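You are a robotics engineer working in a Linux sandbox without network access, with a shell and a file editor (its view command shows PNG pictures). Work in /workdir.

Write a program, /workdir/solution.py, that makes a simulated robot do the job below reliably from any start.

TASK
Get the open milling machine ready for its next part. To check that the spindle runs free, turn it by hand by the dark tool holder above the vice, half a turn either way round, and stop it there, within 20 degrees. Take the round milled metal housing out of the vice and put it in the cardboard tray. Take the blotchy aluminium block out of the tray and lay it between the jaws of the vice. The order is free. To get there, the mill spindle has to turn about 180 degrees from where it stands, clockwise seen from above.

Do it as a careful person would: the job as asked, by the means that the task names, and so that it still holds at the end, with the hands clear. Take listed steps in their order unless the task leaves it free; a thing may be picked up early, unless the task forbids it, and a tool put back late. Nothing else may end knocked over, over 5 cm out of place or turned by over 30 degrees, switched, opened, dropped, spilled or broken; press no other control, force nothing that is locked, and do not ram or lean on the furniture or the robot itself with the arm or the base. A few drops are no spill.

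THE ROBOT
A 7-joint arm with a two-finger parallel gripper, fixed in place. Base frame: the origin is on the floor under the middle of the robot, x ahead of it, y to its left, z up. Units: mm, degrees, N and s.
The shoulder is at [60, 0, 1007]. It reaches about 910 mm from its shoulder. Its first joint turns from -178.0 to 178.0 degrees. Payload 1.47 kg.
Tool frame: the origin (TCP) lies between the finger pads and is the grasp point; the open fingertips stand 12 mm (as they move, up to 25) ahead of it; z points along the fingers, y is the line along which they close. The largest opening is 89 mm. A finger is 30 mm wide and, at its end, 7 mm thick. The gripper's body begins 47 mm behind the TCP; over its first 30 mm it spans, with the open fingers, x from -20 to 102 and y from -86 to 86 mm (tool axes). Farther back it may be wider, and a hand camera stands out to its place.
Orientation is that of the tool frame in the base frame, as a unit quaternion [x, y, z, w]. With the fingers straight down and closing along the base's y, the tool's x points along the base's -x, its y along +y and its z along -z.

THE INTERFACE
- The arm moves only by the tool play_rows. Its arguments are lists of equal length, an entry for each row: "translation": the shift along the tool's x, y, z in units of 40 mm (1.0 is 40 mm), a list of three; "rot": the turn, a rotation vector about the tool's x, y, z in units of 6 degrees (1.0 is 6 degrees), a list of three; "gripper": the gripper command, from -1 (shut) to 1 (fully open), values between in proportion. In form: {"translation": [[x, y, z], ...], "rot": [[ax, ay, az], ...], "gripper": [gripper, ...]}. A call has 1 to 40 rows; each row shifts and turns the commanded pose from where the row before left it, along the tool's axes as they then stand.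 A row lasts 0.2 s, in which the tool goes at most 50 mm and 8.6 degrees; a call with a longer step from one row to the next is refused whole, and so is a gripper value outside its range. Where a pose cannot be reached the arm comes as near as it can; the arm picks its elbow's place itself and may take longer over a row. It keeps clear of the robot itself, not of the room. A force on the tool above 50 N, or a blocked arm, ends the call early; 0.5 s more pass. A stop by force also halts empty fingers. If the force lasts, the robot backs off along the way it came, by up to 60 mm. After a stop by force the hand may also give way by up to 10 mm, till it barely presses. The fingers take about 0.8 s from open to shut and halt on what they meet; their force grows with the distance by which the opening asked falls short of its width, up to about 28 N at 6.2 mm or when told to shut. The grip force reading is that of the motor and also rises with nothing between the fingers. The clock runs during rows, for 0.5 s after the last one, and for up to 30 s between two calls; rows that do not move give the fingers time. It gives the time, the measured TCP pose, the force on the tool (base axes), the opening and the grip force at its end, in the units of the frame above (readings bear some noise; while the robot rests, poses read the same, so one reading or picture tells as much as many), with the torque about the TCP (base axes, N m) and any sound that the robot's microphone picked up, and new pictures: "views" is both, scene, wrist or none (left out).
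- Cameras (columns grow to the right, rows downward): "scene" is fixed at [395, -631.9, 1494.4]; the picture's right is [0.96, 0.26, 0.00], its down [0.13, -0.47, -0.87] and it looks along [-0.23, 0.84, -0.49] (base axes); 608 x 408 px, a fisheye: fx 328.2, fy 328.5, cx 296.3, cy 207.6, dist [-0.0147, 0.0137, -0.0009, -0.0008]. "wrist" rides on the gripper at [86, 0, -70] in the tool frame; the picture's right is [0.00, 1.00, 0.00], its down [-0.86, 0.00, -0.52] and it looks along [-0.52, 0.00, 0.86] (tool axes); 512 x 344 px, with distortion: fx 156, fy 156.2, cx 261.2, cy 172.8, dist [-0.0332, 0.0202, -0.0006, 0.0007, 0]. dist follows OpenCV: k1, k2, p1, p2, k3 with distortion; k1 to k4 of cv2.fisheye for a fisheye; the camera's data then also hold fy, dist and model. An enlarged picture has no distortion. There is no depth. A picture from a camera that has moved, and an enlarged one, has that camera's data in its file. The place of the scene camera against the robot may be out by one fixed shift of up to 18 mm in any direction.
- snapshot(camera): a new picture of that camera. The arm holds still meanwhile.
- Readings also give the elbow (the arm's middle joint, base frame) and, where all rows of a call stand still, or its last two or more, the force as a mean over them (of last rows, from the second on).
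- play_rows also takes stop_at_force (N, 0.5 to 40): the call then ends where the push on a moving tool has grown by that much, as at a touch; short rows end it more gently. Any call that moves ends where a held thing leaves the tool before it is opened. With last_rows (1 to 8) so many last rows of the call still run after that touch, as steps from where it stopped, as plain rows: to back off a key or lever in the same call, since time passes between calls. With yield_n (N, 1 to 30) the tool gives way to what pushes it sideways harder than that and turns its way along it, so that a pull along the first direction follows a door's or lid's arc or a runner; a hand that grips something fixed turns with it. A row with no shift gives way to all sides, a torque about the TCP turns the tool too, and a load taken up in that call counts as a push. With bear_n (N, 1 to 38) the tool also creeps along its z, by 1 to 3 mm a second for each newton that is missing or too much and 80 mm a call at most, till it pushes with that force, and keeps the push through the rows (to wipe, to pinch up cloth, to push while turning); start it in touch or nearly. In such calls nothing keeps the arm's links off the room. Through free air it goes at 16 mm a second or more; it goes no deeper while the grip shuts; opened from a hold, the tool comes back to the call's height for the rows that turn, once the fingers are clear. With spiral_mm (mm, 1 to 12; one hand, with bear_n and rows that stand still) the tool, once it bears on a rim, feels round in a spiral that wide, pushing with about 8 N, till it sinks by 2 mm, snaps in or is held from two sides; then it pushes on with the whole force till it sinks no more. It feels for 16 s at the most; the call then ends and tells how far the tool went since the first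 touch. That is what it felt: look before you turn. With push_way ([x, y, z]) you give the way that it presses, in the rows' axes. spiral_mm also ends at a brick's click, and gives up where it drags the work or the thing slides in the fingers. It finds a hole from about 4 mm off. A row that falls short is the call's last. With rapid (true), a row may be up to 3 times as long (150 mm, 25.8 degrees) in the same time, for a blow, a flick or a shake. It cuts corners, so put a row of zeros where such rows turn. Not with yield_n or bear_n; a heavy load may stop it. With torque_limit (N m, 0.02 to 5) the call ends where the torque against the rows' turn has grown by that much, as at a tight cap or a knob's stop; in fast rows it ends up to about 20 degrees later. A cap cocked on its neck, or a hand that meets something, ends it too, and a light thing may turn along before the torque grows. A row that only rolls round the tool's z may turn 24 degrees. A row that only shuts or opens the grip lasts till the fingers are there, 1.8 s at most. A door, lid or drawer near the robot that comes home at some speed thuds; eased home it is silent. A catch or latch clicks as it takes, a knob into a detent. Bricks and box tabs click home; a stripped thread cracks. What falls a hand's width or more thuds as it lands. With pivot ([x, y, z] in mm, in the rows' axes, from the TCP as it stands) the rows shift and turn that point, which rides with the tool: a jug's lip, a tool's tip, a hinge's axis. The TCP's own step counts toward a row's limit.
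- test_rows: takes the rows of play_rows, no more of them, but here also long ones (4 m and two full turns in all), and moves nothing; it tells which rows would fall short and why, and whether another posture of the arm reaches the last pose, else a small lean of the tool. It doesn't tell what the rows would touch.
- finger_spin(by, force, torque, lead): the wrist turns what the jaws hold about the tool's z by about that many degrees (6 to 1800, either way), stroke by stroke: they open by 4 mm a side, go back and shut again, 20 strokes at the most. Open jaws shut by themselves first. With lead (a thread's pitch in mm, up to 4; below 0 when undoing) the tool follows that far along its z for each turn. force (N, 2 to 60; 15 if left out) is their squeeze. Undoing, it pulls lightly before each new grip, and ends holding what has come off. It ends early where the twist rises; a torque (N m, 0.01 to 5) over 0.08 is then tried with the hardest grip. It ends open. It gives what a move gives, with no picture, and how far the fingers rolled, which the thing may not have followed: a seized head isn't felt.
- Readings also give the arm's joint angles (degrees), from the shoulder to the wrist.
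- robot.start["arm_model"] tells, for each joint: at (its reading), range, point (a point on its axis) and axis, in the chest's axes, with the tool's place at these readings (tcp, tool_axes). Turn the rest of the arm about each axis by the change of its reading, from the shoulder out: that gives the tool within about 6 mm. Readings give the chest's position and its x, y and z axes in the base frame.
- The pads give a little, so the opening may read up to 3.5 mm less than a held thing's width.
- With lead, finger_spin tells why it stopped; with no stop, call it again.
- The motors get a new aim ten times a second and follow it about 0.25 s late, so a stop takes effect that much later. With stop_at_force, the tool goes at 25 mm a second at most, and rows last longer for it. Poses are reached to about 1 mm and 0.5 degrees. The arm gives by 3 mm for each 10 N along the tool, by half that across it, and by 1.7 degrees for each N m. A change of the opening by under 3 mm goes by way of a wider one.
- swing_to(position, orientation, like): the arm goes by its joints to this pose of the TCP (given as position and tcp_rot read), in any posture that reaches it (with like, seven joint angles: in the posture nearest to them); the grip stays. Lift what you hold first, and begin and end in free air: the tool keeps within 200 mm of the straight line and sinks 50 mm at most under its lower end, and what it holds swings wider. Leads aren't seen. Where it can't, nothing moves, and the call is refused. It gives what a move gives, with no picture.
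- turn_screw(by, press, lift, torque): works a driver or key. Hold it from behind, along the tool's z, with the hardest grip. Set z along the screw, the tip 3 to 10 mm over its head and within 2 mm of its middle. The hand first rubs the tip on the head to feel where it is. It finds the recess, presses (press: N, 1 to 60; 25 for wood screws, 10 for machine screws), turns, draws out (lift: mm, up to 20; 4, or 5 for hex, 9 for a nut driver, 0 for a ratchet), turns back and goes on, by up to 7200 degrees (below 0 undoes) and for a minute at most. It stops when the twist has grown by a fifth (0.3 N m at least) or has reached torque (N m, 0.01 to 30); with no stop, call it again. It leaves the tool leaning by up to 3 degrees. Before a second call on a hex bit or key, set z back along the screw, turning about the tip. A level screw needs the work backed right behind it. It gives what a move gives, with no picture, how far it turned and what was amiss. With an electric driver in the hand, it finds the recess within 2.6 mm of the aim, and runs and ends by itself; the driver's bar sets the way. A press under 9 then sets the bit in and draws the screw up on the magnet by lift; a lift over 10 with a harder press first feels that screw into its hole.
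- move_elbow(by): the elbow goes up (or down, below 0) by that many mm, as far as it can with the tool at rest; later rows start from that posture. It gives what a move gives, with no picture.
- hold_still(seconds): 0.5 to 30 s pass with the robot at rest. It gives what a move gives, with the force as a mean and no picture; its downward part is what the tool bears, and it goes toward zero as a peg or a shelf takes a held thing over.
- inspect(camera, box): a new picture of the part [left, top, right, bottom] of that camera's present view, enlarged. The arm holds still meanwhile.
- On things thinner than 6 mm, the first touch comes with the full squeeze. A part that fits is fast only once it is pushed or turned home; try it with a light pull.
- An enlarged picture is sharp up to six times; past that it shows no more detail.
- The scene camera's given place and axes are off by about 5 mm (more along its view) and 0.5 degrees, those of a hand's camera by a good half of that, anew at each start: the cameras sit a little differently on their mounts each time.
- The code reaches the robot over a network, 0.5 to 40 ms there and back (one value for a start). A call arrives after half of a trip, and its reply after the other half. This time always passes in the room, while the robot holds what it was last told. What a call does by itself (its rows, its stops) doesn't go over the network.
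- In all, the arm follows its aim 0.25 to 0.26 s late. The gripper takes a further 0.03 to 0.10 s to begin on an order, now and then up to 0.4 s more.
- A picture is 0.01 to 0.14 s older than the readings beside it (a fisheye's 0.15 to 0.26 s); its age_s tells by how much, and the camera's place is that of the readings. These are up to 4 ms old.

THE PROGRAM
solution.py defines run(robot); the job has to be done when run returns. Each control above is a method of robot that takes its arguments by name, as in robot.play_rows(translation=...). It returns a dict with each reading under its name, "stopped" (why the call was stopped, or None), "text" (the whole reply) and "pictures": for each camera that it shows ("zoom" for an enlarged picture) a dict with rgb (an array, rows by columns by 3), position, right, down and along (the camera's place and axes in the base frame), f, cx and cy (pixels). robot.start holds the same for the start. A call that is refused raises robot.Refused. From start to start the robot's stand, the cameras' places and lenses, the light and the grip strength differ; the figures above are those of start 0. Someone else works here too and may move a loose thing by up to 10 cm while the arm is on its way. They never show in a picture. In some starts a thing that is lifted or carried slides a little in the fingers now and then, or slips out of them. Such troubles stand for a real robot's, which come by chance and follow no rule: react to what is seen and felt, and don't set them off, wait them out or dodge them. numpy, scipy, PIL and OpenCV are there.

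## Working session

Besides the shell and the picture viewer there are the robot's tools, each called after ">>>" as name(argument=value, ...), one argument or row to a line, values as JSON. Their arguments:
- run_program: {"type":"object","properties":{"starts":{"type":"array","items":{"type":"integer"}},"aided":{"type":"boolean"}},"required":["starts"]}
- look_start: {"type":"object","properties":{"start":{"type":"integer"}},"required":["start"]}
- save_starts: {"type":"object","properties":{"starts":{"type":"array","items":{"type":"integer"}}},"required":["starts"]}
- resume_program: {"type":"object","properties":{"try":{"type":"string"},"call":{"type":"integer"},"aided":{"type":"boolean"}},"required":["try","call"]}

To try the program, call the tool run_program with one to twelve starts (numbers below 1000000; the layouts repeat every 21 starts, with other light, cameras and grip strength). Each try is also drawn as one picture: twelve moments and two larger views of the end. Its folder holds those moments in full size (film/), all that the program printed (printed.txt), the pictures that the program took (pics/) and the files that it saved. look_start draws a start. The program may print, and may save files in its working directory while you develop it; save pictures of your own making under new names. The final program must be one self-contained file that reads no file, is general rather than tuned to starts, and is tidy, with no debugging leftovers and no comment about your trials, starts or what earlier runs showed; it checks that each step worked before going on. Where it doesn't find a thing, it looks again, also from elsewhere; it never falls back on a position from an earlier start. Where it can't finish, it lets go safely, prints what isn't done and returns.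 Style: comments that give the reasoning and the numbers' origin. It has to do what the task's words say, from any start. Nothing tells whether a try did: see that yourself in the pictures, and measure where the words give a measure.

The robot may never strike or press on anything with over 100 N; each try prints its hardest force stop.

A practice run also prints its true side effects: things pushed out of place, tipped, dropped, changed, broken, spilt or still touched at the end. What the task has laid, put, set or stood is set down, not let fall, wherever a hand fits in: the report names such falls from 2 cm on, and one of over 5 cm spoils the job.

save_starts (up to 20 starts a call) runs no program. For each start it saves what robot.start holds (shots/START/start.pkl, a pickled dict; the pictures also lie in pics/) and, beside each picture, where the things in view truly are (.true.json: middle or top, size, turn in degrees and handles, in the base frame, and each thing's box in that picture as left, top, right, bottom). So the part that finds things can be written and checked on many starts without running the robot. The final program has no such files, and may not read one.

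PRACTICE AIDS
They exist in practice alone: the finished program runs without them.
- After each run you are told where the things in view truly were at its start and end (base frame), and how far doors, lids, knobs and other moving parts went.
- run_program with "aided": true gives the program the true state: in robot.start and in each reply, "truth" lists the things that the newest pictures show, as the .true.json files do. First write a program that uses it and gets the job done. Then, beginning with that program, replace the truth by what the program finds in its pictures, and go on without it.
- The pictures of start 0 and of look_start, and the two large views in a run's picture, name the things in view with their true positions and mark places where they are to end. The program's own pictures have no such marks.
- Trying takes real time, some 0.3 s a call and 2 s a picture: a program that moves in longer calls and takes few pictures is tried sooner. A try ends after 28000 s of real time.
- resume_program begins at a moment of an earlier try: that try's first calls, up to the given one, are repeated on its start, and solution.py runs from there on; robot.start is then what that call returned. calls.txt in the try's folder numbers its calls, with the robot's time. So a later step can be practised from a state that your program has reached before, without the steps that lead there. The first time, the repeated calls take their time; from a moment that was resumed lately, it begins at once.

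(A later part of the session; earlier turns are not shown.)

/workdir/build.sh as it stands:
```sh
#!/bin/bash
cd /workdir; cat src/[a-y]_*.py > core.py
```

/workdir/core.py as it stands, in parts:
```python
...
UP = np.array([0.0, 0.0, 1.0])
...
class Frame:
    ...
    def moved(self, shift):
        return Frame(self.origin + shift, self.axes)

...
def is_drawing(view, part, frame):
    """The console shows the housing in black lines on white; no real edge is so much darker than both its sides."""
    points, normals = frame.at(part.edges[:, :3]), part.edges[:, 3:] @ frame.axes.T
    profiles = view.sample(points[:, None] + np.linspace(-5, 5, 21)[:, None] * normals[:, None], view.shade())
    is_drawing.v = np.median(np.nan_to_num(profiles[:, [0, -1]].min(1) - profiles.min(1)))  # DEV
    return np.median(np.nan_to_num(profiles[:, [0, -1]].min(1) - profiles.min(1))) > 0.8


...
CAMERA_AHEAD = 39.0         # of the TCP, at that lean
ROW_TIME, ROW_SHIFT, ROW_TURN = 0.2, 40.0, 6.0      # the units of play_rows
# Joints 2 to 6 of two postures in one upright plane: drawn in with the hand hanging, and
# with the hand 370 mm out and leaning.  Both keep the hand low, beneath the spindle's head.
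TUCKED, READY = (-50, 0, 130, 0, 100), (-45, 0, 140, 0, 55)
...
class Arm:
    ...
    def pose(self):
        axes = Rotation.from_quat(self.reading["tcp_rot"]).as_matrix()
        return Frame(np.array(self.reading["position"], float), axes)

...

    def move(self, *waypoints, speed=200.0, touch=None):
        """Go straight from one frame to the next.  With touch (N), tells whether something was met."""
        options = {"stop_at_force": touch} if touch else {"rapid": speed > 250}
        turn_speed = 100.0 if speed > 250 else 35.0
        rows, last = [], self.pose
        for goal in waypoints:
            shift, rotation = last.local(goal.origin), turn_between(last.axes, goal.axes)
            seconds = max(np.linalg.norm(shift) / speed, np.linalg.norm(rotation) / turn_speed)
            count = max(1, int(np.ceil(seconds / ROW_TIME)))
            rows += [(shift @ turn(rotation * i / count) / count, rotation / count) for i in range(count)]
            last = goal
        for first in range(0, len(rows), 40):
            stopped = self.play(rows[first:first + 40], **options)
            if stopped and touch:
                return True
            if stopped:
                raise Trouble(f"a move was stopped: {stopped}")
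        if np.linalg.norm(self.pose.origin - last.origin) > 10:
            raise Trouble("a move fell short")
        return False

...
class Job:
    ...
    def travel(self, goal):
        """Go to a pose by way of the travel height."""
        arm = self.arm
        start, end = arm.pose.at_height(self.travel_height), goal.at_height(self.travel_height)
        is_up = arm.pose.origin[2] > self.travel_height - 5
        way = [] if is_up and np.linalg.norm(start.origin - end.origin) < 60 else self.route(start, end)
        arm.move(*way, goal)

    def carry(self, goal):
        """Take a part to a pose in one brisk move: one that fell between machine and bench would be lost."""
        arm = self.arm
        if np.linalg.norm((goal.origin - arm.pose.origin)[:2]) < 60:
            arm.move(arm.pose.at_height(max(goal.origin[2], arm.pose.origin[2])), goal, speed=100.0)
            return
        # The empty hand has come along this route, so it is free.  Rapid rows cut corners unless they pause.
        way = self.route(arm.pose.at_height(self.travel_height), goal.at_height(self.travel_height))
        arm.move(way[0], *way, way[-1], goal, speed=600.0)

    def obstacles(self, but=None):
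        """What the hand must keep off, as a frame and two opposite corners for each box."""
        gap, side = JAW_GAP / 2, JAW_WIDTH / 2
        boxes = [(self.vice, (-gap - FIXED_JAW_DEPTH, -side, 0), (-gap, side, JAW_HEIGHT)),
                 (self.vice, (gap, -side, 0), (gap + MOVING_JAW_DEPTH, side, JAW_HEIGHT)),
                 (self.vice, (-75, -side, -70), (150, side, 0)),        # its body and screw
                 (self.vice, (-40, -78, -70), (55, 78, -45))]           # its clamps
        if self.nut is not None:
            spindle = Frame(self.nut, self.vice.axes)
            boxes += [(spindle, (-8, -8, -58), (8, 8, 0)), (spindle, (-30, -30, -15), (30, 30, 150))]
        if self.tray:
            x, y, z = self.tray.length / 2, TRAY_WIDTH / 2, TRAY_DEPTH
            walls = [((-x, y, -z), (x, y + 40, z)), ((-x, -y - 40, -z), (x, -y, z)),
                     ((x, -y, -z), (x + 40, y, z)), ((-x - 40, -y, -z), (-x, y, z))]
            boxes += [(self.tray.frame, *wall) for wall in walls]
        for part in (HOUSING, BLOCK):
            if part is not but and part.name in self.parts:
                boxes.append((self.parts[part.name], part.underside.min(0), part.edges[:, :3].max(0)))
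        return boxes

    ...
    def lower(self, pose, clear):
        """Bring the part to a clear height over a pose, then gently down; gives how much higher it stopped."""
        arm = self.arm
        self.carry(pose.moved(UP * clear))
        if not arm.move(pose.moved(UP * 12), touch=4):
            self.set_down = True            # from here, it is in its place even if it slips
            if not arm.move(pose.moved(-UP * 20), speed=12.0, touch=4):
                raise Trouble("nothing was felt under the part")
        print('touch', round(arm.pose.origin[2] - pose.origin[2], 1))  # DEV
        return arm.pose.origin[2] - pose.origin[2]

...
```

```bash
cd /workdir; cat src/b_vice.py src/d_other.py; sed -i 's/profiles.min(1))) > 0.8/profiles.min(1))) > 0.55/' src/c_parts.py; ./build.sh; cp core.py solution.py
```

```text
# ---------------------------------------------------------------- the vice

def blue_patches(view):
    """Places of blue-grey patches, the likeliest to be the vice's painted body first."""
    rgb = cv2.GaussianBlur(view.rgb.astype(np.float32), (0, 0), 1.5) + 8.0
    blueness = np.log(rgb[..., 2] / rgb[..., 0])
    blueness -= np.median(blueness)          # most of the room is grey: cancels the colour cast
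    labels, count = ndimage.label(blueness > 0.16)
    found = []
    for label in range(1, count + 1):
        rows, columns = np.nonzero(labels == label)
        way = view.ray((columns.mean(), rows.mean()))
        if len(rows) < 20 or way[2] > -0.25:
            continue
        place = view.on_level(way, np.mean(WORK_HEIGHTS))
        distance = np.linalg.norm(place - view.position)
        area = len(rows) * (distance / view.focal[0]) ** 2 * (way @ view.axes[:, 2]) ** 3
        # The body's front shows some 40 cm2 of a dull blue; hoses and screens are more vivid.
        oddness = abs(np.log(area / 4000.0)) + 4 * max(0.0, blueness[rows, columns].mean() - 0.35)
        if distance < 1100 and oddness < 2.5:
            found.append((oddness, place))
    return [place for _, place in sorted(found, key=lambda item: item[0])]


def dark_spots(view, plan):
    """Centres of socket-sized spots that are darker than all their surroundings."""
    shade = cv2.GaussianBlur(view.sample(plan.points, view.shade()), (0, 0), 1.0 / plan.step)
    reach = 1.75 * SCREW_RADIUS / plan.step
    ring = np.min([shifted(shade, *(reach * heading(a)[:2])) for a in range(0, 360, 30)], 0)
    core = cv2.GaussianBlur(shade, (0, 0), 1.5 / plan.step)
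    spots = []
    for column, row, _ in peaks(ring - core, 0.1, int(reach), 30):
        # The centroid of what is darker than halfway gives a fraction of a pixel.
        ys, xs = np.mgrid[-int(reach):int(reach) + 1, -int(reach):int(reach) + 1]
        patch = cv2.getRectSubPix(shade, xs.shape, (float(column), float(row)))
        depth = (ring[row, column] - patch) / (ring[row, column] - core[row, column])
        weight = np.clip(np.nan_to_num(2 * depth - 0.5), 0, 1) * (np.hypot(xs, ys) <= reach)
        if weight.sum() > 0:
            spots.append(plan.place(column + np.average(xs, weights=weight),
                                    row + np.average(ys, weights=weight)))
    return spots


def vice_from_screws(left, right):
    frame = Frame.level((left + right) / 2, azimuth_of(left - right) - 90)
    return Frame(frame.at(SCREW_SETBACK, 0, -JAW_HEIGHT), frame.axes)


def screws_of(vice):
    return vice.at([[-SCREW_SETBACK, side * SCREW_SPACING / 2, JAW_HEIGHT] for side in (1, -1)])


def jaw_is_plain(view, shade, vice):
    """Whether the fixed jaw's top is smooth but for two solid sockets, as lettering and buttons are not."""
    plan = Plan(Frame(screws_of(vice).mean(0), vice.axes), 45, 0.5)
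    values = cv2.GaussianBlur(view.sample(plan.points, shade), (0, 0), 1.2 / plan.step)
    x, y, _ = np.moveaxis(plan.frame.local(plan.points), -1, 0)
    from_socket = np.hypot(x, np.abs(y) - SCREW_SPACING / 2) / SCREW_RADIUS
    top = (x > -13) & (x < 6) & (from_socket > 2)       # a part in the vice may overlap the rest
    roughness = np.percentile(np.nan_to_num(np.hypot(*np.gradient(values, plan.step))[top]), 80)
    contrast = (np.percentile(values[(from_socket > 1.5) & (from_socket < 2)], 20)
                - np.percentile(values[from_socket < 0.5], 80))
    return contrast > 7 * roughness                     # more than the top changes over 7 mm


def jaw_outline_seen(view, shade, vice):
    """The share of the jaws' seven edges that show within 3.5 mm of where they belong."""
    gap, side = JAW_GAP / 2, JAW_WIDTH / 2
    front, back = -gap - FIXED_JAW_DEPTH, gap + MOVING_JAW_DEPTH
    lines = [((x, -side), (x, side), 0) for x in (front, -gap, gap)]
    lines += [((x0, y), (x1, y), 1) for y in (-side, side) for x0, x1 in ((front, -gap), (gap, back))]
    offsets, support = np.arange(-3.5, 3.6, 0.5), []
    for start, end, across in lines:
        line = np.linspace(vice.at(*start, JAW_HEIGHT), vice.at(*end, JAW_HEIGHT), 16)
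        profiles = view.sample(line[:, None] + offsets[:, None] * vice.axes[:, across], shade)
        slopes = np.nan_to_num(np.gradient(profiles, offsets, axis=1))
        support.append(np.abs(np.median(slopes, 0)).max())
    return float(np.mean(np.clip(np.array(support) / FAINT_EDGE, 0, 1)))


def supposed_vices(view, near, half):
    """A vice for each pair of dark spots within half a width of a point.

    Rectified on any level plane, the screws show as two dark spots; their known
    spacing then gives the true height.  The fixed jaw faces the robot.
    """
    for pair in combinations(dark_spots(view, Plan(Frame.level(near, 0), half, half / 250)), 2):
        scale = SCREW_SPACING / max(np.linalg.norm(pair[0] - pair[1]), 1.0)
        left, right = (view.position + (spot - view.position) * scale for spot in pair)
        yield vice_from_screws(*((left, right) if np.cross(right, left)[2] > 0 else (right, left)))


def recognise_vice(view, near):
    """The vice within 200 mm of a point, or None.  From afar all of its jaws must show."""
    shade = view.shade()
    fits = [(jaw_outline_seen(view, shade, vice), vice) for vice in supposed_vices(view, near, 200)
            if WORK_HEIGHTS[0] < vice.origin[2] < WORK_HEIGHTS[1] and jaw_is_plain(view, shade, vice)]
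    seen, vice = max(fits, key=lambda fit: fit[0], default=(0, None))
    return vice if seen > 0.8 else None


def track_vice(view, known):
    """The vice as one more view places it, or None if that is not where it was seen before."""
    shade = view.shade()
    fits = [vice for vice in supposed_vices(view, screws_of(known).mean(0), 90)
            if np.linalg.norm(vice.origin - known.origin) < 40 and abs(wrap(vice.azimuth - known.azimuth)) < 8
            and jaw_outline_seen(view, shade, vice) > 0.6]      # from close by, some edges are out of view
    return min(fits, key=lambda vice: np.linalg.norm(vice.origin - known.origin), default=None)


def calibrate(sightings, vice):
    """Fit the vice's place and the camera mount's error to the screws as seen from several sides."""
    def unpack(x):
        return Frame.level(vice.origin + x[:3], vice.azimuth + x[3]), x[4:]

    def misfit(x):
        frame, error = unpack(x)
        screws, terms = screws_of(frame), []
        for picture, pixels in sightings:
            view = View(picture, error)
            mm_per_pixel = np.linalg.norm(screws[0] - view.position) / view.focal[0]
            terms.append((view.project(screws) - pixels).ravel() * mm_per_pixel / 0.3)
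        # A sighting is good to 0.3 mm; the mount is said to be off by about 3 mm and 0.3 degrees.
        return np.concatenate(terms + [error[:3] / 3.0, error[3:] / 0.3])

    fit = least_squares(misfit, np.zeros(10), loss="soft_l1")
    return *unpack(fit.x), 0.3 * float(np.sqrt(np.mean(fit.fun[:-6] ** 2)))



# ---------------------------------------------------------------- the tray

@dataclass
class Tray:
    frame: Frame            # origin in the middle of the floor, first axis along it, away from the robot
    length: float           # as far as it was seen

    def holds(self, point):
        along, across, _ = self.frame.local(point)
        return abs(along) < self.length / 2 and abs(across) < TRAY_WIDTH / 2


def cardboard(view, points):
    """Which of the points show the tray's orange-brown inside."""
    tints = np.nan_to_num(view.sample(points, view.tints()))
    return (tints[..., 0] > 0.42) & (tints[..., 1] > 0.22)


def cardboard_patches(view, height):
    """The places on a level plane covered by the largest cardboard patch and by all of them, or None."""
    plan = Plan(Frame.level([*view.position[:2], height], 0), 2.5 * (view.position[2] - height), 2.0)
    # Buttons, hoses and reflections of the same colour are narrower than 14 mm or under 80 cm2.
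    labels, _ = ndimage.label(ndimage.binary_opening(cardboard(view, plan.points), np.ones((7, 7))))
    areas = np.bincount(labels.ravel(), minlength=2)[1:] * plan.step ** 2
    if areas.max() < 8000:
        return None
    return plan.points[labels == areas.argmax() + 1], plan.points[labels > 0]


def find_tray(view, height):
    """The tray in a view from above it, or None; its known width tells the height of its rim."""
    patches = cardboard_patches(view, height)
    if patches is None:
        return None
    centre, (length, width), azimuth = cv2.minAreaRect(patches[0][:, :2].astype(np.float32))
    if width > length:
        length, width, azimuth = width, length, azimuth + 90
    scale = TRAY_WIDTH / width
    if length < 1.15 * width or not 0.6 < scale < 1.6:
        return None
    outward = azimuth_of(centre)
    strip = Frame.level([*centre, height], outward + wrap(azimuth - outward, 180))
    rim = view.position + (strip.origin - view.position) * scale
    floor = Frame(rim - UP * TRAY_DEPTH, strip.axes)
    # The end walls are white, so the ends seen are the floor's.  The fingers may cut its picture
    # in two: whatever lies in line belongs to it.
    in_line = patches[1][np.abs(strip.local(patches[1])[:, 1]) < 0.4 * width] - view.position
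    along = floor.local(view.position + in_line * (floor.origin - view.position)[2] / in_line[0, 2])[:, 0]
    return Tray(Frame(floor.at((along.min() + along.max()) / 2, 0, 0), floor.axes), np.ptp(along))


def free_spot(view, tray):
    """The place on the tray's middle line that lies farthest from whatever is in it, or None."""
    plan = Plan(tray.frame, tray.length / 2, 2.0)
    inside = (np.abs(tray.frame.local(plan.points)[..., 0]) < tray.length / 2 - 4)
    room = ndimage.distance_transform_edt(cardboard(view, plan.points) & inside)[plan.middle] * plan.step
    # 70 mm all round takes the housing's lug and the open fingers; more is no better than nearness.
    worth = np.minimum(room, 85) - 0.02 * np.linalg.norm(plan.points[plan.middle, :, :2], axis=1)
    return plan.points[plan.middle, worth.argmax()] if room[worth.argmax()] > 70 else None


# ---------------------------------------------------------------- the spindle

@dataclass
class CutterSighting:
    eye: np.ndarray
    way: np.ndarray         # towards where the cutter vanishes behind the tool holder
    turn: float             # counter-clockwise; it repeats with each flute


def sight_cutter(view, near):
    """The golden cutter, sought on an upright plane through a point, or None."""
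    facing = heading(azimuth_of(near - view.position))
    plan = Plan(Frame(near, np.column_stack([np.cross(facing, UP), UP, -facing])), 90, 0.25)
    red, green = np.moveaxis(np.nan_to_num(view.sample(plan.points, view.tints())), -1, 0)
    labels, _ = ndimage.label((green > 0.3) & (red < 1.6 * green))     # the coolant nozzle is redder
    pitch = FLUTE_LEAD / FLUTES
    for label, (rows, _) in enumerate(ndimage.find_objects(labels), 1):
        if (rows.stop - rows.start) * plan.step < pitch + 3:
            continue
        # One pitch of the flutes, from 3 mm below the top: they make the middle line wiggle once.
        depths = np.arange(3, 3 + pitch, plan.step)
        piece = labels[rows.stop - 1 - np.round(depths / plan.step).astype(int)] == label
        if not 0.7 < piece.sum(1).mean() * plan.step / (2 * CUTTER_RADIUS) < 1.4:
            continue
        middles = piece @ np.arange(piece.shape[1]) / piece.sum(1)
        wiggle = np.mean((middles - middles.mean()) * np.exp(-2j * np.pi * depths / pitch))
        top = np.nonzero(labels[:, int(middles.mean())] == label)[0].max()
        way = plan.place(middles.mean(), top) - view.position
        return CutterSighting(view.position, way / np.linalg.norm(way), np.degrees(np.angle(wiggle)) / FLUTES)
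    return None


def nut_centre(sightings, near):
    """The middle of the tool holder's nut, on the upright line that the lines of sight meet."""
    across = np.array([heading(azimuth_of(sighting.way) + 90)[:2] for sighting in sightings])
    offsets = [(sighting.eye - near)[:2] @ normal for sighting, normal in zip(sightings, across)]
    # One view gives no distance; a weak pull towards the first guess stands in for it.
    axis = near[:2] + np.linalg.lstsq(np.vstack([across, 0.03 * np.eye(2)]), np.r_[offsets, 0, 0], rcond=None)[0]
    eye, way = sightings[-1].eye, sightings[-1].way
    lower_edge = eye + way * (np.linalg.norm(axis - eye[:2]) - NUT_RADIUS) / np.linalg.norm(way[:2])
    return np.array([*axis, lower_edge[2] + NUT_GRIP_HEIGHT])
```

>>> run_program(
  starts=[0,5,6,7,82],
)

```text
start 0: the program ran to its end; ended at 156 s after 106 calls; force stops 0; side effects: none; picture: runs/019_start0/film.png
truly, at the start (base frame, mm): mill spindle middle [431.0, 361.0, 1273.0], turned to 0.0 degrees (shut 0.0, open 360.0); milled metal housing middle [426.0, 355.0, 944.0], turned -135.0 degrees; cardboard tray middle [218.0, -491.0, 886.0], turned -136.0 degrees; tarnished aluminium block middle [197.0, -469.0, 873.0], turned -135.0 degrees; machine vice top [431.0, 361.0, 930.0], turned -135.0 degrees; screen console middle [292.0, -166.0, 902.0], turned -135.0 degrees; console run button middle [276.0, -290.0, 940.0], slid to -0.0 (shut 0.0, open 2.0)
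truly, at the end (base frame, mm): mill spindle middle [431.0, 361.0, 1272.0], turned to 179.1 degrees (shut 0.0, open 360.0); milled metal housing middle [275.0, -549.0, 871.0], turned 134.0 degrees; cardboard tray middle [218.0, -491.0, 886.0], turned -136.0 degrees; tarnished aluminium block middle [432.0, 362.0, 940.0], turned -45.0 degrees; machine vice top [431.0, 361.0, 930.0], turned -135.0 degrees; vice jaw middle [470.0, 399.0, 935.0], slid to 0.0 (shut 0.0, open 19.0); vice valve middle [-57.0, 438.0, 1070.0], turned to 0.0 degrees (shut 0.0, open 90.0)
truly, parts that move: mill spindle turns from 0 (shut) to 360 (open) degrees: 0 at the start, 0 to 179.1 on the way, 179.1 at the end; console run button slides from 0 (shut) to 2 (open) mm: -0 at the start, -0 to -0 on the way, -0 at the end; vice jaw slides from 0 (shut) to 19 (open) mm: 0 at the start, 0 to 0 on the way, 0 at the end; spindle head slides from 0 (shut) to 250 (open) mm: 0 at the start, 0 to 0.9 on the way, 0.9 at the end; vice valve turns from 0 (shut) to 90 (open) degrees: 0 at the start, 0 to 0 on the way, 0 at the end
vice [432.  361.  929.1] 44.9 5 0.15
nut [  1.  -0. 325.]
turned 180 181
tray [-752. -453.  -65.] 436
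found housing [ 1. -0. 22.] 180 0.91
grasp [ 4. -1. 30.] 0 50.7 0.92 fz 0.9
touch 2.6
tray [-753. -452.  -63.] 433
found housing [-753. -542.  -49.] 89 0.99
tray [-752. -453.  -63.] 435
found block [-752. -422.  -48.] 0 0.97
grasp [-752. -426.  -39.] -90 63.6 0.95 fz -0.1
touch 0.4
found block [ 2.  1. 20.] 90 0.92
The machine is ready.
155.9

start 5: the program ran to its end; ended at 161 s after 106 calls; force stops 0; side effects: none; picture: runs/019_start5/film.png
truly, at the start (base frame, mm): mill spindle middle [467.0, 325.0, 1273.0], turned to 0.0 degrees (shut 0.0, open 360.0); milled metal housing middle [462.0, 320.0, 944.0], turned -135.0 degrees; cardboard tray middle [254.0, -526.0, 886.0], turned -136.0 degrees; tarnished aluminium block middle [233.0, -505.0, 873.0], turned -135.0 degrees; machine vice top [467.0, 325.0, 930.0], turned -135.0 degrees; spindle head middle [560.0, 418.0, 1506.0], slid to 0.0 (shut 0.0, open 250.0)
truly, at the end (base frame, mm): mill spindle middle [467.0, 325.0, 1272.0], turned to 178.9 degrees (shut 0.0, open 360.0); milled metal housing middle [313.0, -582.0, 871.0], turned 145.0 degrees; cardboard tray middle [254.0, -526.0, 886.0], turned -136.0 degrees; tarnished aluminium block middle [472.0, 325.0, 940.0], turned -46.0 degrees; machine vice top [467.0, 325.0, 930.0], turned -135.0 degrees; vice jaw middle [505.0, 364.0, 935.0], slid to 0.0 (shut 0.0, open 19.0); vice valve middle [-21.0, 403.0, 1070.0], turned to 0.0 degrees (shut 0.0, open 90.0); cycle start button middle [-18.0, 407.0, 1290.0], slid to -0.0 (shut 0.0, open 4.0)
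truly, parts that move: mill spindle turns from 0 (shut) to 360 (open) degrees: 0 at the start, 0 to 178.9 on the way, 178.9 at the end; spindle head slides from 0 (shut) to 250 (open) mm: 0 at the start, 0 to 0.9 on the way, 0.9 at the end; vice valve turns from 0 (shut) to 90 (open) degrees: 0 at the start, 0 to 0 on the way, 0 at the end; vice jaw slides from 0 (shut) to 19 (open) mm: 0 at the start, 0 to 0 on the way, 0 at the end; console run button slides from 0 (shut) to 2 (open) mm: -0 at the start, -0 to -0 on the way, -0 at the end; cycle start button slides from 0 (shut) to 4 (open) mm: -0 at the start, -0 to -0 on the way, -0 at the end
vice [466.5 326.3 929.3] 45.0 5 0.11
nut [ -0.  -0. 326.]
turned 180 178
tray [-753. -452.  -66.] 437
found housing [ 1. -0. 22.] 180 0.82
grasp [ 3. -1. 31.] -11 50.7 0.91 fz -0.3
touch 4.7
tray [-753. -451.  -63.] 434
found housing [-749. -541.  -48.] 99 1.0
tray [-752. -451.  -59.] 428
found block [-752. -422.  -47.] 0 0.97
grasp [-753. -426.  -41.] -90 63.4 0.95 fz -0.3
touch 5.8
found block [ 3. -4. 21.] 90 0.85
The machine is ready.
160.8

start 6: the program ran to its end; ended at 122 s after 82 calls; force stops 0; side effects: none; picture: runs/019_start6/film.png
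truly, at the start (base frame, mm): mill spindle middle [431.0, 361.0, 1273.0], turned to 0.0 degrees (shut 0.0, open 360.0); milled metal housing middle [426.0, 355.0, 944.0], turned -135.0 degrees; cardboard tray middle [218.0, -491.0, 886.0], turned -136.0 degrees; tarnished aluminium block middle [197.0, -469.0, 873.0], turned -135.0 degrees; machine vice top [431.0, 361.0, 930.0], turned -135.0 degrees; screen console middle [292.0, -166.0, 902.0], turned -135.0 degrees; console run button middle [276.0, -290.0, 940.0], slid to -0.0 (shut 0.0, open 2.0)
truly, at the end (base frame, mm): mill spindle middle [431.0, 361.0, 1272.0], turned to 179.6 degrees (shut 0.0, open 360.0); milled metal housing middle [428.0, 349.0, 944.0], turned -134.0 degrees; cardboard tray middle [218.0, -491.0, 886.0], turned -136.0 degrees; tarnished aluminium block middle [197.0, -469.0, 873.0], turned -135.0 degrees; machine vice top [431.0, 361.0, 930.0], turned -135.0 degrees; vice jaw middle [470.0, 399.0, 935.0], slid to 0.0 (shut 0.0, open 19.0)
truly, parts that move: mill spindle turns from 0 (shut) to 360 (open) degrees: 0 at the start, 0 to 179.6 on the way, 179.6 at the end; console run button slides from 0 (shut) to 2 (open) mm: -0 at the start, -0 to -0 on the way, -0 at the end; vice jaw slides from 0 (shut) to 19 (open) mm: 0 at the start, 0 to 0 on the way, 0 at the end; spindle head slides from 0 (shut) to 250 (open) mm: 0 at the start, 0 to 0.9 on the way, 0.9 at the end
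vice [431.  360.3 928.9] 44.6 5 0.11
nut [  0.  -0. 326.]
turned 180 188
tray [-749. -459.  -65.] 436
found housing [ 1.  0. 22.] 180 0.97
grasp [ 5.  1. 29.] 0 50.9 0.95 fz -0.1
Trying again: a move fell short
Gave up putting the housing in the tray: a move fell short
touch 9.8
Not done: putting the housing in the tray; laying the block in the vice
122.3

start 7: the program ran to its end; ended at 156 s after 105 calls; force stops 0; side effects: none; picture: runs/019_start7/film.png
truly, at the start (base frame, mm): mill spindle middle [502.0, 290.0, 1273.0], turned to 0.0 degrees (shut 0.0, open 360.0); milled metal housing middle [497.0, 285.0, 944.0], turned -135.0 degrees; cardboard tray middle [289.0, -561.0, 886.0], turned -136.0 degrees; tarnished aluminium block middle [268.0, -540.0, 873.0], turned -135.0 degrees; machine vice top [502.0, 290.0, 930.0], turned -135.0 degrees; screen console middle [362.0, -237.0, 902.0], turned -135.0 degrees; console run button middle [346.0, -361.0, 940.0], slid to -0.0 (shut 0.0, open 2.0); braided console lead middle [213.0, -222.0, 845.0]
truly, at the end (base frame, mm): mill spindle middle [502.0, 290.0, 1272.0], turned to 179.1 degrees (shut 0.0, open 360.0); milled metal housing middle [346.0, -619.0, 871.0], turned 143.0 degrees; cardboard tray middle [289.0, -561.0, 886.0], turned -136.0 degrees; tarnished aluminium block middle [504.0, 294.0, 940.0], turned -45.0 degrees; machine vice top [502.0, 290.0, 930.0], turned -135.0 degrees; vice jaw middle [541.0, 329.0, 935.0], slid to 0.0 (shut 0.0, open 19.0); cycle start button middle [18.0, 371.0, 1290.0], slid to -0.0 (shut 0.0, open 4.0)
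truly, parts that move: mill spindle turns from 0 (shut) to 360 (open) degrees: 0 at the start, 0 to 179.1 on the way, 179.1 at the end; console run button slides from 0 (shut) to 2 (open) mm: -0 at the start, -0 to -0 on the way, -0 at the end; vice jaw slides from 0 (shut) to 19 (open) mm: 0 at the start, 0 to 0 on the way, 0 at the end; vice valve turns from 0 (shut) to 90 (open) degrees: 0 at the start, 0 to 0 on the way, 0 at the end; cycle start button slides from 0 (shut) to 4 (open) mm: -0 at the start, -0 to -0 on the way, -0 at the end; spindle head slides from 0 (shut) to 250 (open) mm: 0 at the start, 0 to 0.9 on the way, 0.9 at the end
vice [502.5 290.9 928.5] 45.2 5 0.48
nut [  1.   0. 327.]
turned 180 178
tray [-754. -450.  -64.] 435
found housing [ 1. -0. 22.] 180 0.87
grasp [ 3. -2. 30.] -10 50.5 0.93 fz -0.8
touch 2.9
tray [-755. -451.  -63.] 436
found housing [-755. -539.  -49.] 98 0.98
tray [-755. -449.  -60.] 432
found block [-755. -419.  -49.] 0 0.97
grasp [-755. -423.  -38.] -90 63.4 0.96 fz -0.2
touch 14.9
found block [ 5.  1. 20.] 90 0.91
The machine is ready.
156.4

start 82: the program ran to its end; ended at 259 s after 194 calls; force stops 0; side effects: none; picture: runs/019_start82/film.png
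truly, at the start (base frame, mm): mill spindle middle [250.0, 610.0, 1273.0], turned to 0.0 degrees (shut 0.0, open 360.0); milled metal housing middle [250.0, 603.0, 944.0], turned -90.0 degrees; cardboard tray middle [701.0, -143.0, 886.0], turned -91.0 degrees; tarnished aluminium block middle [671.0, -142.0, 873.0], turned -90.0 degrees; machine vice top [250.0, 610.0, 930.0], turned -90.0 degrees; console run button middle [600.0, 40.0, 940.0], slid to -0.0 (shut 0.0, open 2.0); screen console middle [524.0, 139.0, 902.0], turned -90.0 degrees; braided console lead middle [408.0, 44.0, 845.0]
truly, at the end (base frame, mm): mill spindle middle [250.0, 610.0, 1272.0], turned to 178.4 degrees (shut 0.0, open 360.0); milled metal housing middle [786.0, -144.0, 871.0], turned 179.0 degrees; cardboard tray middle [701.0, -143.0, 886.0], turned -91.0 degrees; tarnished aluminium block middle [254.0, 612.0, 940.0], turned 0.0 degrees; machine vice top [250.0, 610.0, 930.0], turned -90.0 degrees; vice valve middle [-150.0, 320.0, 1070.0], turned to 0.0 degrees (shut 0.0, open 90.0); vice jaw middle [250.0, 665.0, 935.0], slid to 0.0 (shut 0.0, open 19.0); coolant reservoir lid middle [-150.0, 287.0, 826.0], turned to -0.0 degrees (shut 0.0, open 92.0)
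truly, parts that move: mill spindle turns from 0 (shut) to 360 (open) degrees: 0 at the start, 0 to 178.4 on the way, 178.4 at the end; console run button slides from 0 (shut) to 2 (open) mm: -0 at the start, -0 to -0 on the way, -0 at the end; vice valve turns from 0 (shut) to 90 (open) degrees: 0 at the start, 0 to 0 on the way, 0 at the end; vice jaw slides from 0 (shut) to 19 (open) mm: 0 at the start, 0 to 0 on the way, 0 at the end; coolant reservoir lid turns from 0 (shut) to 92 (open) degrees: -0 at the start, -0 to -0 on the way, -0 at the end; spindle head slides from 0 (shut) to 250 (open) mm: 0 at the start, 0 to 0.8 on the way, 0.8 at the end
vice [250.1 610.2 928.7] 90.1 5 0.11
nut [ -1.   0. 326.]
turned 180 183
tray [-753. -451.  -64.] 435
found housing [ 1. -1. 22.] 180 0.88
grasp [ 4. -1. 29.] -21 50.9 0.92 fz 0.9
Trying again: the part slipped out of the fingers
at [-226. -289.   84.]
found housing [-226.  -13. -110.] 156 0.92
grasp [-226.  -12. -100.] -24 51.1 0.97 fz 0.4
Trying again: the part slipped out of the fingers
at [-755. -543.  -18.]
tray [-753. -452.  -65.] 435
found housing [-754. -540.  -49.] 83 0.99
grasp [-755. -541.  -37.] -97 50.8 0.95 fz 0.5
touch -2.8
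tray [-753. -452.  -65.] 436
found housing [-755. -543.  -49.] 89 0.99
tray [-753. -451.  -65.] 436
found block [-753. -420.  -49.] 0 0.97
grasp [-754. -424.  -39.] -90 63.4 0.95 fz 2.6
touch 8.5
found block [ 2. -4. 20.] -90 0.92
The machine is ready.
259.3
```

```bash
cd /workdir; ls runs/019_start6; tail -n 22 runs/019_start6/calls.txt | cut -c1-700
```

```text
calls.txt
film
film.png
pics
printed.txt
solution.py
61 86.4 s play_rows
62 86.4 s snapshot
63 93.0 s play_rows
64 93.0 s inspect
65 96.1 s play_rows
66 96.1 s inspect
67 98.4 s play_rows
68 100.8 s play_rows
69 101.5 s play_rows
70 103.0 s play_rows
71 103.9 s play_rows
72 107.4 s play_rows
73 110.7 s play_rows
74 111.6 s play_rows
75 113.7 s play_rows
76 114.9 s play_rows
77 116.0 s hold_still
78 117.3 s play_rows
79 118.2 s play_rows
80 118.9 s play_rows
81 120.2 s play_rows
82 122.3 s play_rows
```

View /workdir/runs/019_start6/film.png

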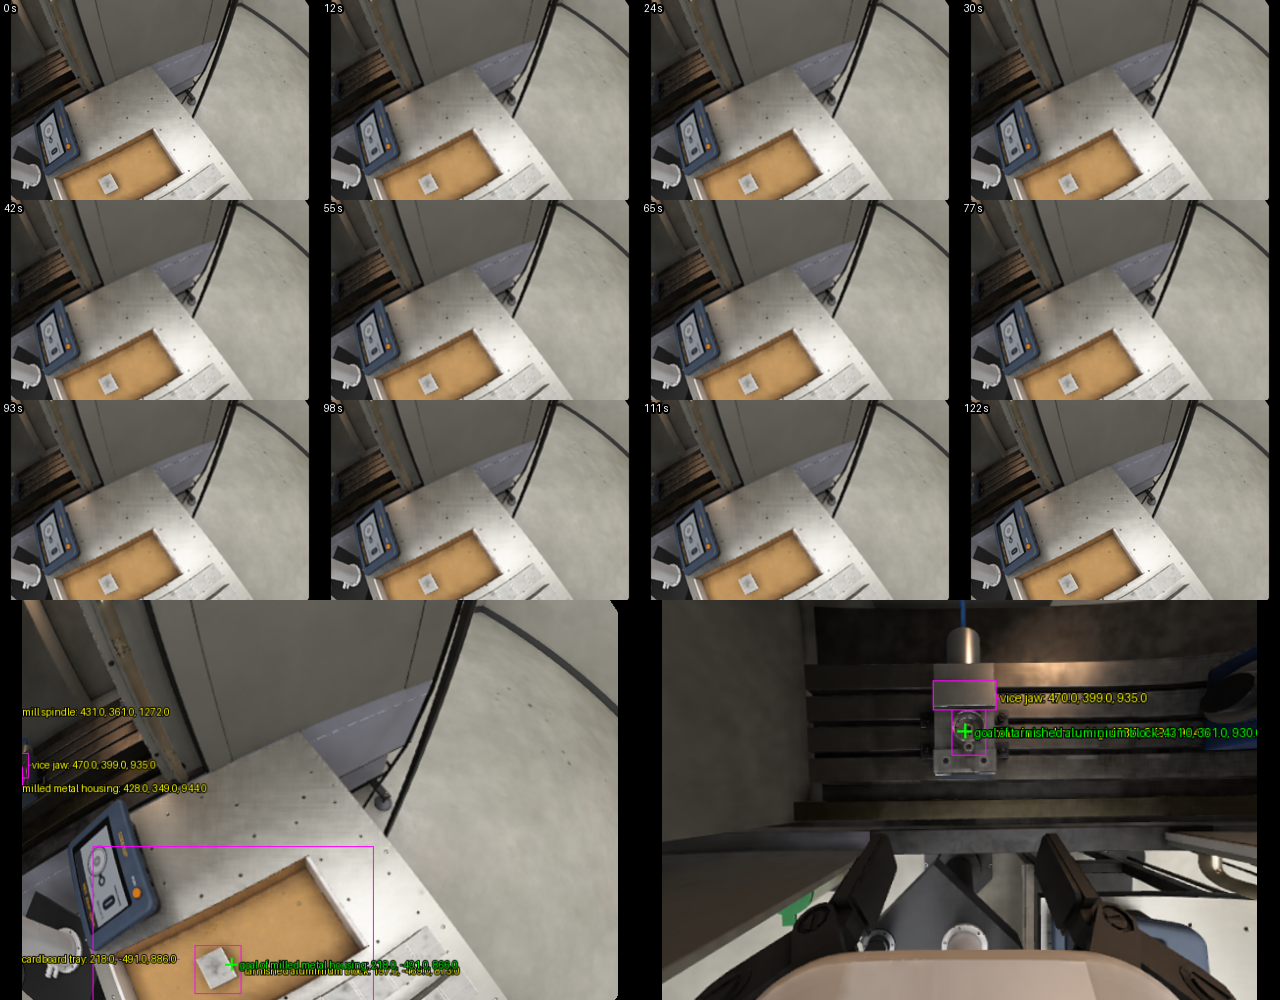

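```bash
cd /workdir; python - <<'E'
import re
p='src/e_arm.py'; s=open(p).read()
s=s.replace('''        if np.linalg.norm(self.pose.origin - last.origin) > 10:
''','''        if np.linalg.norm(self.pose.origin - last.origin) > 10:
            print('SHORT', np.round(self.pose.origin), np.round(last.origin), len(rows), self.reading['text'][:900])  # DEV
''')
open(p,'w').write(s)
E
./build.sh; cp core.py solution.py
```

```text
(no output)
```

>>> run_program(
  starts=[6],
)

```text
start 6: the program ran to its end; ended at 167 s after 122 calls; force stops 0; side effects: none; picture: runs/020_start6/film.png
truly, at the start (base frame, mm): mill spindle middle [431.0, 361.0, 1273.0], turned to 0.0 degrees (shut 0.0, open 360.0); milled metal housing middle [426.0, 355.0, 944.0], turned -135.0 degrees; cardboard tray middle [218.0, -491.0, 886.0], turned -136.0 degrees; tarnished aluminium block middle [197.0, -469.0, 873.0], turned -135.0 degrees; machine vice top [431.0, 361.0, 930.0], turned -135.0 degrees; screen console middle [292.0, -166.0, 902.0], turned -135.0 degrees; console run button middle [276.0, -290.0, 940.0], slid to -0.0 (shut 0.0, open 2.0)
truly, at the end (base frame, mm): mill spindle middle [431.0, 361.0, 1271.0], turned to 180.7 degrees (shut 0.0, open 360.0); milled metal housing middle [271.0, -548.0, 871.0], turned 135.0 degrees; cardboard tray middle [218.0, -491.0, 886.0], turned -136.0 degrees; tarnished aluminium block middle [435.0, 357.0, 940.0], turned -45.0 degrees; machine vice top [431.0, 361.0, 930.0], turned -135.0 degrees; vice jaw middle [470.0, 399.0, 935.0], slid to 0.0 (shut 0.0, open 19.0)
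truly, parts that move: mill spindle turns from 0 (shut) to 360 (open) degrees: 0 at the start, 0 to 180.7 on the way, 180.7 at the end; console run button slides from 0 (shut) to 2 (open) mm: -0 at the start, -0 to -0 on the way, -0 at the end; vice jaw slides from 0 (shut) to 19 (open) mm: 0 at the start, 0 to 0 on the way, 0 at the end; spindle head slides from 0 (shut) to 250 (open) mm: 0 at the start, 0 to 1.2 on the way, 1.2 at the end
vice [431.4 360.  928.7] 44.4 5 0.14
nut [  2.  -0. 325.]
turned 180 183
tray [-749. -460.  -65.] 437
found housing [ 1. -0. 22.] 180 0.92
grasp [ 5. -0. 29.] 0 50.7 0.96 fz 0.2
touch 7.7
tray [-748. -459.  -63.] 435
found housing [-750. -544.  -48.] 90 0.99
tray [-747. -459.  -62.] 434
found block [-748. -428.  -48.] 0 0.97
grasp [-749. -430.  -40.] -90 63.5 0.95 fz 0.0
touch 3.8
found block [-0. -6. 23.] 89 0.94
The machine is ready.
166.5
```

```bash
cd /workdir; cat > solution.py <<'E'
def run(robot):
    print(robot.start["text"][:1500])
    r = robot.hold_still(seconds=1.0)
    print(r["text"][:900])
E
```

```text
(no output)
```

>>> resume_program(
  try="019_start6",
  call=75,
)

```text
start 6: the program ran to its end; ended at 115 s after 1 calls; force stops 0; side effects: part is still touched; picture: runs/021_start6/film.png
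truly, at the start (base frame, mm): mill spindle middle [431.0, 361.0, 1273.0], turned to 0.0 degrees (shut 0.0, open 360.0); milled metal housing middle [426.0, 355.0, 944.0], turned -135.0 degrees; cardboard tray middle [218.0, -491.0, 886.0], turned -136.0 degrees; tarnished aluminium block middle [197.0, -469.0, 873.0], turned -135.0 degrees; machine vice top [431.0, 361.0, 930.0], turned -135.0 degrees; screen console middle [292.0, -166.0, 902.0], turned -135.0 degrees; console run button middle [276.0, -290.0, 940.0], slid to -0.0 (shut 0.0, open 2.0)
truly, at the end (base frame, mm): mill spindle middle [431.0, 361.0, 1272.0], turned to 179.6 degrees (shut 0.0, open 360.0); milled metal housing middle [425.0, 351.0, 948.0], turned -134.0 degrees; cardboard tray middle [218.0, -491.0, 886.0], turned -136.0 degrees; tarnished aluminium block middle [197.0, -469.0, 873.0], turned -135.0 degrees; machine vice top [431.0, 361.0, 930.0], turned -135.0 degrees; vice jaw middle [470.0, 399.0, 935.0], slid to 0.0 (shut 0.0, open 19.0)
truly, parts that move: mill spindle turns from 0 (shut) to 360 (open) degrees: 0 at the start, 0 to 179.6 on the way, 179.6 at the end; console run button slides from 0 (shut) to 2 (open) mm: -0 at the start, -0 to -0 on the way, -0 at the end; vice jaw slides from 0 (shut) to 19 (open) mm: 0 at the start, 0 to 0 on the way, 0 at the end; spindle head slides from 0 (shut) to 250 (open) mm: 0 at the start, 0 to 0.9 on the way, 0.9 at the end
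time: 113.7
position: [434.4, 360.4, 968.4]
tcp_rot: [0.894, 0.366, 0.237, -0.103]
ft_force: [-0.2, 0.0, -0.6]
wrist_torque: [-0.03, -0.04, 0.0]
grip_width: 51.0
finger_force: 28.0
joint angles: [42.5, -6.7, 1.3, 136.5, 3.0, 20.3, -3.1]
elbow: [72.9, 12.7, 1303.4]
joints allow a turn about the tool's z of: [180.0, -180.0]
chest position: [-0.1, -0.0, 1007.0]
chest axes: [[1.0, 0.0, 0.0], [0.0, 1.0, 0.0], [0.0, 0.0, 1.0]]
time: 115.2
position: [434.4, 360.4, 968.4]
tcp_rot: [0.894, 0.366, 0.237, -0.103]
ft_force: [0.8, -0.4, 0.8]
mean force: [0.06, 0.12, 1.01]
wrist_torque: [0.05, -0.04, 0.0]
grip_width: 51.0
finger_force: 27.4
joint angles: [42.5, -6.7, 1.3, 136.5, 3.0, 20.3, -3.2]
elbow: [68.6, 13.4, 1305.3]
chest position: [-0.1, -0.0, 1007.0]
chest axes: [[1.0, 0.0, 0.0], [0.0, 1.0, 0.0], [0.0, 0.0, 1.0]]
```

>>> resume_program(
  try="019_start6",
  call=72,
)

```text
start 6: the program ran to its end; ended at 109 s after 1 calls; force stops 0; side effects: part is still touched; picture: runs/022_start6/film.png
truly, at the start (base frame, mm): mill spindle middle [431.0, 361.0, 1273.0], turned to 0.0 degrees (shut 0.0, open 360.0); milled metal housing middle [426.0, 355.0, 944.0], turned -135.0 degrees; cardboard tray middle [218.0, -491.0, 886.0], turned -136.0 degrees; tarnished aluminium block middle [197.0, -469.0, 873.0], turned -135.0 degrees; machine vice top [431.0, 361.0, 930.0], turned -135.0 degrees; screen console middle [292.0, -166.0, 902.0], turned -135.0 degrees; console run button middle [276.0, -290.0, 940.0], slid to -0.0 (shut 0.0, open 2.0)
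truly, at the end (base frame, mm): mill spindle middle [431.0, 361.0, 1272.0], turned to 179.6 degrees (shut 0.0, open 360.0); milled metal housing middle [276.0, -555.0, 944.0], turned 135.0 degrees; cardboard tray middle [218.0, -491.0, 886.0], turned -136.0 degrees; tarnished aluminium block middle [197.0, -469.0, 873.0], turned -135.0 degrees; machine vice top [431.0, 361.0, 930.0], turned -135.0 degrees; aluminium block middle [157.0, -665.0, 908.0], turned -135.0 degrees; aluminium block middle [196.0, -706.0, 908.0], turned -135.0 degrees; aluminium block middle [157.0, -665.0, 889.0], turned -135.0 degrees; aluminium block middle [197.0, -706.0, 889.0], turned -135.0 degrees; aluminium block middle [116.0, -625.0, 908.0], turned -135.0 degrees; aluminium block middle [157.0, -665.0, 870.0], turned -135.0 degrees; aluminium block middle [197.0, -706.0, 870.0], turned -135.0 degrees; aluminium block middle [116.0, -625.0, 889.0], turned -135.0 degrees; aluminium block middle [237.0, -747.0, 908.0], turned -135.0 degrees; aluminium block middle [117.0, -625.0, 870.0], turned -135.0 degrees; aluminium block middle [237.0, -747.0, 889.0], turned -135.0 degrees
truly, parts that move: mill spindle turns from 0 (shut) to 360 (open) degrees: 0 at the start, 0 to 179.6 on the way, 179.6 at the end; console run button slides from 0 (shut) to 2 (open) mm: -0 at the start, -0 to -0 on the way, -0 at the end; vice jaw slides from 0 (shut) to 19 (open) mm: 0 at the start, 0 to 0 on the way, 0 at the end; spindle head slides from 0 (shut) to 250 (open) mm: 0 at the start, 0 to 0.9 on the way, 0.9 at the end
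time: 107.4
position: [283.6, -562.7, 964.6]
tcp_rot: [0.875, -0.373, 0.284, 0.123]
ft_force: [0.5, 0.1, -2.0]
wrist_torque: [-0.04, 0.03, -0.03]
grip_width: 51.0
finger_force: 28.3
joint angles: [46.5, -19.6, -114.8, 121.3, -5.0, 17.5, -24.3]
elbow: [12.9, -119.3, 1275.4]
joints allow a turn about the tool's z of: [230.0, -190.0]
chest position: [0.0, -0.1, 1007.0]
chest axes: [[1.0, 0.0, -0.0001], [0.0, 1.0, 0.0001], [0.0001, -0.0001, 1.0]]
time: 108.9
position: [283.6, -562.2, 963.8]
tcp_rot: [0.875, -0.373, 0.283, 0.121]
ft_force: [0.6, -0.4, -0.3]
mean force: [0.07, -0.28, -0.32]
wrist_torque: [0.02, 0.0, 0.0]
grip_width: 51.0
finger_force: 27.1
joint angles: [46.6, -19.6, -114.8, 121.3, -5.0, 17.6, -24.3]
elbow: [12.9, -119.3, 1275.4]
chest position: [-0.1, -0.0, 1007.0]
chest axes: [[1.0, 0.0, 0.0], [0.0, 1.0, 0.0], [0.0, 0.0, 1.0]]
```

```bash
cd /workdir; python - <<'E'
p='src/e_arm.py'; s=open(p).read()
s=s.replace('''        options = {"stop_at_force": touch} if touch else {"rapid": speed > 250}
        turn_speed = 100.0 if speed > 250 else 35.0
        rows, last = [], self.pose
''','''        options = {"stop_at_force": touch} if touch else {}
        rows, last = [], self.pose
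        # Rows go along the tool's axes, which are good to 0.5 degrees: that is 1 % of the way.
        allowance = 10 + 0.02 * np.linalg.norm(waypoints[-1].origin - last.origin)
''')
s=s.replace("np.linalg.norm(rotation) / turn_speed)","np.linalg.norm(rotation) / TURN_SPEED)")
s=s.replace("last.origin) > 10:","last.origin) > allowance:")
s=s.replace("# the units of play_rows\n","# the units of play_rows\nSPEED, TURN_SPEED = 225.0, 38.0                     # a second: 90 % of what a row allows\n")
s=s.replace("speed=200.0, touch=None","speed=SPEED, touch=None")
open(p,'w').write(s)
p='src/f_job.py'; s=open(p).read()
a=s.index("    def carry(self, goal):"); b=s.index("    def obstacles(")
s=s[:a]+s[b:]
s=s.replace("self.carry(pose.moved(UP * clear))","self.travel(pose.moved(UP * clear))")
open(p,'w').write(s)
E
./build.sh; cp core.py solution.py; grep -n "carry\b\|rapid" core.py
```

```text
(no output)
```

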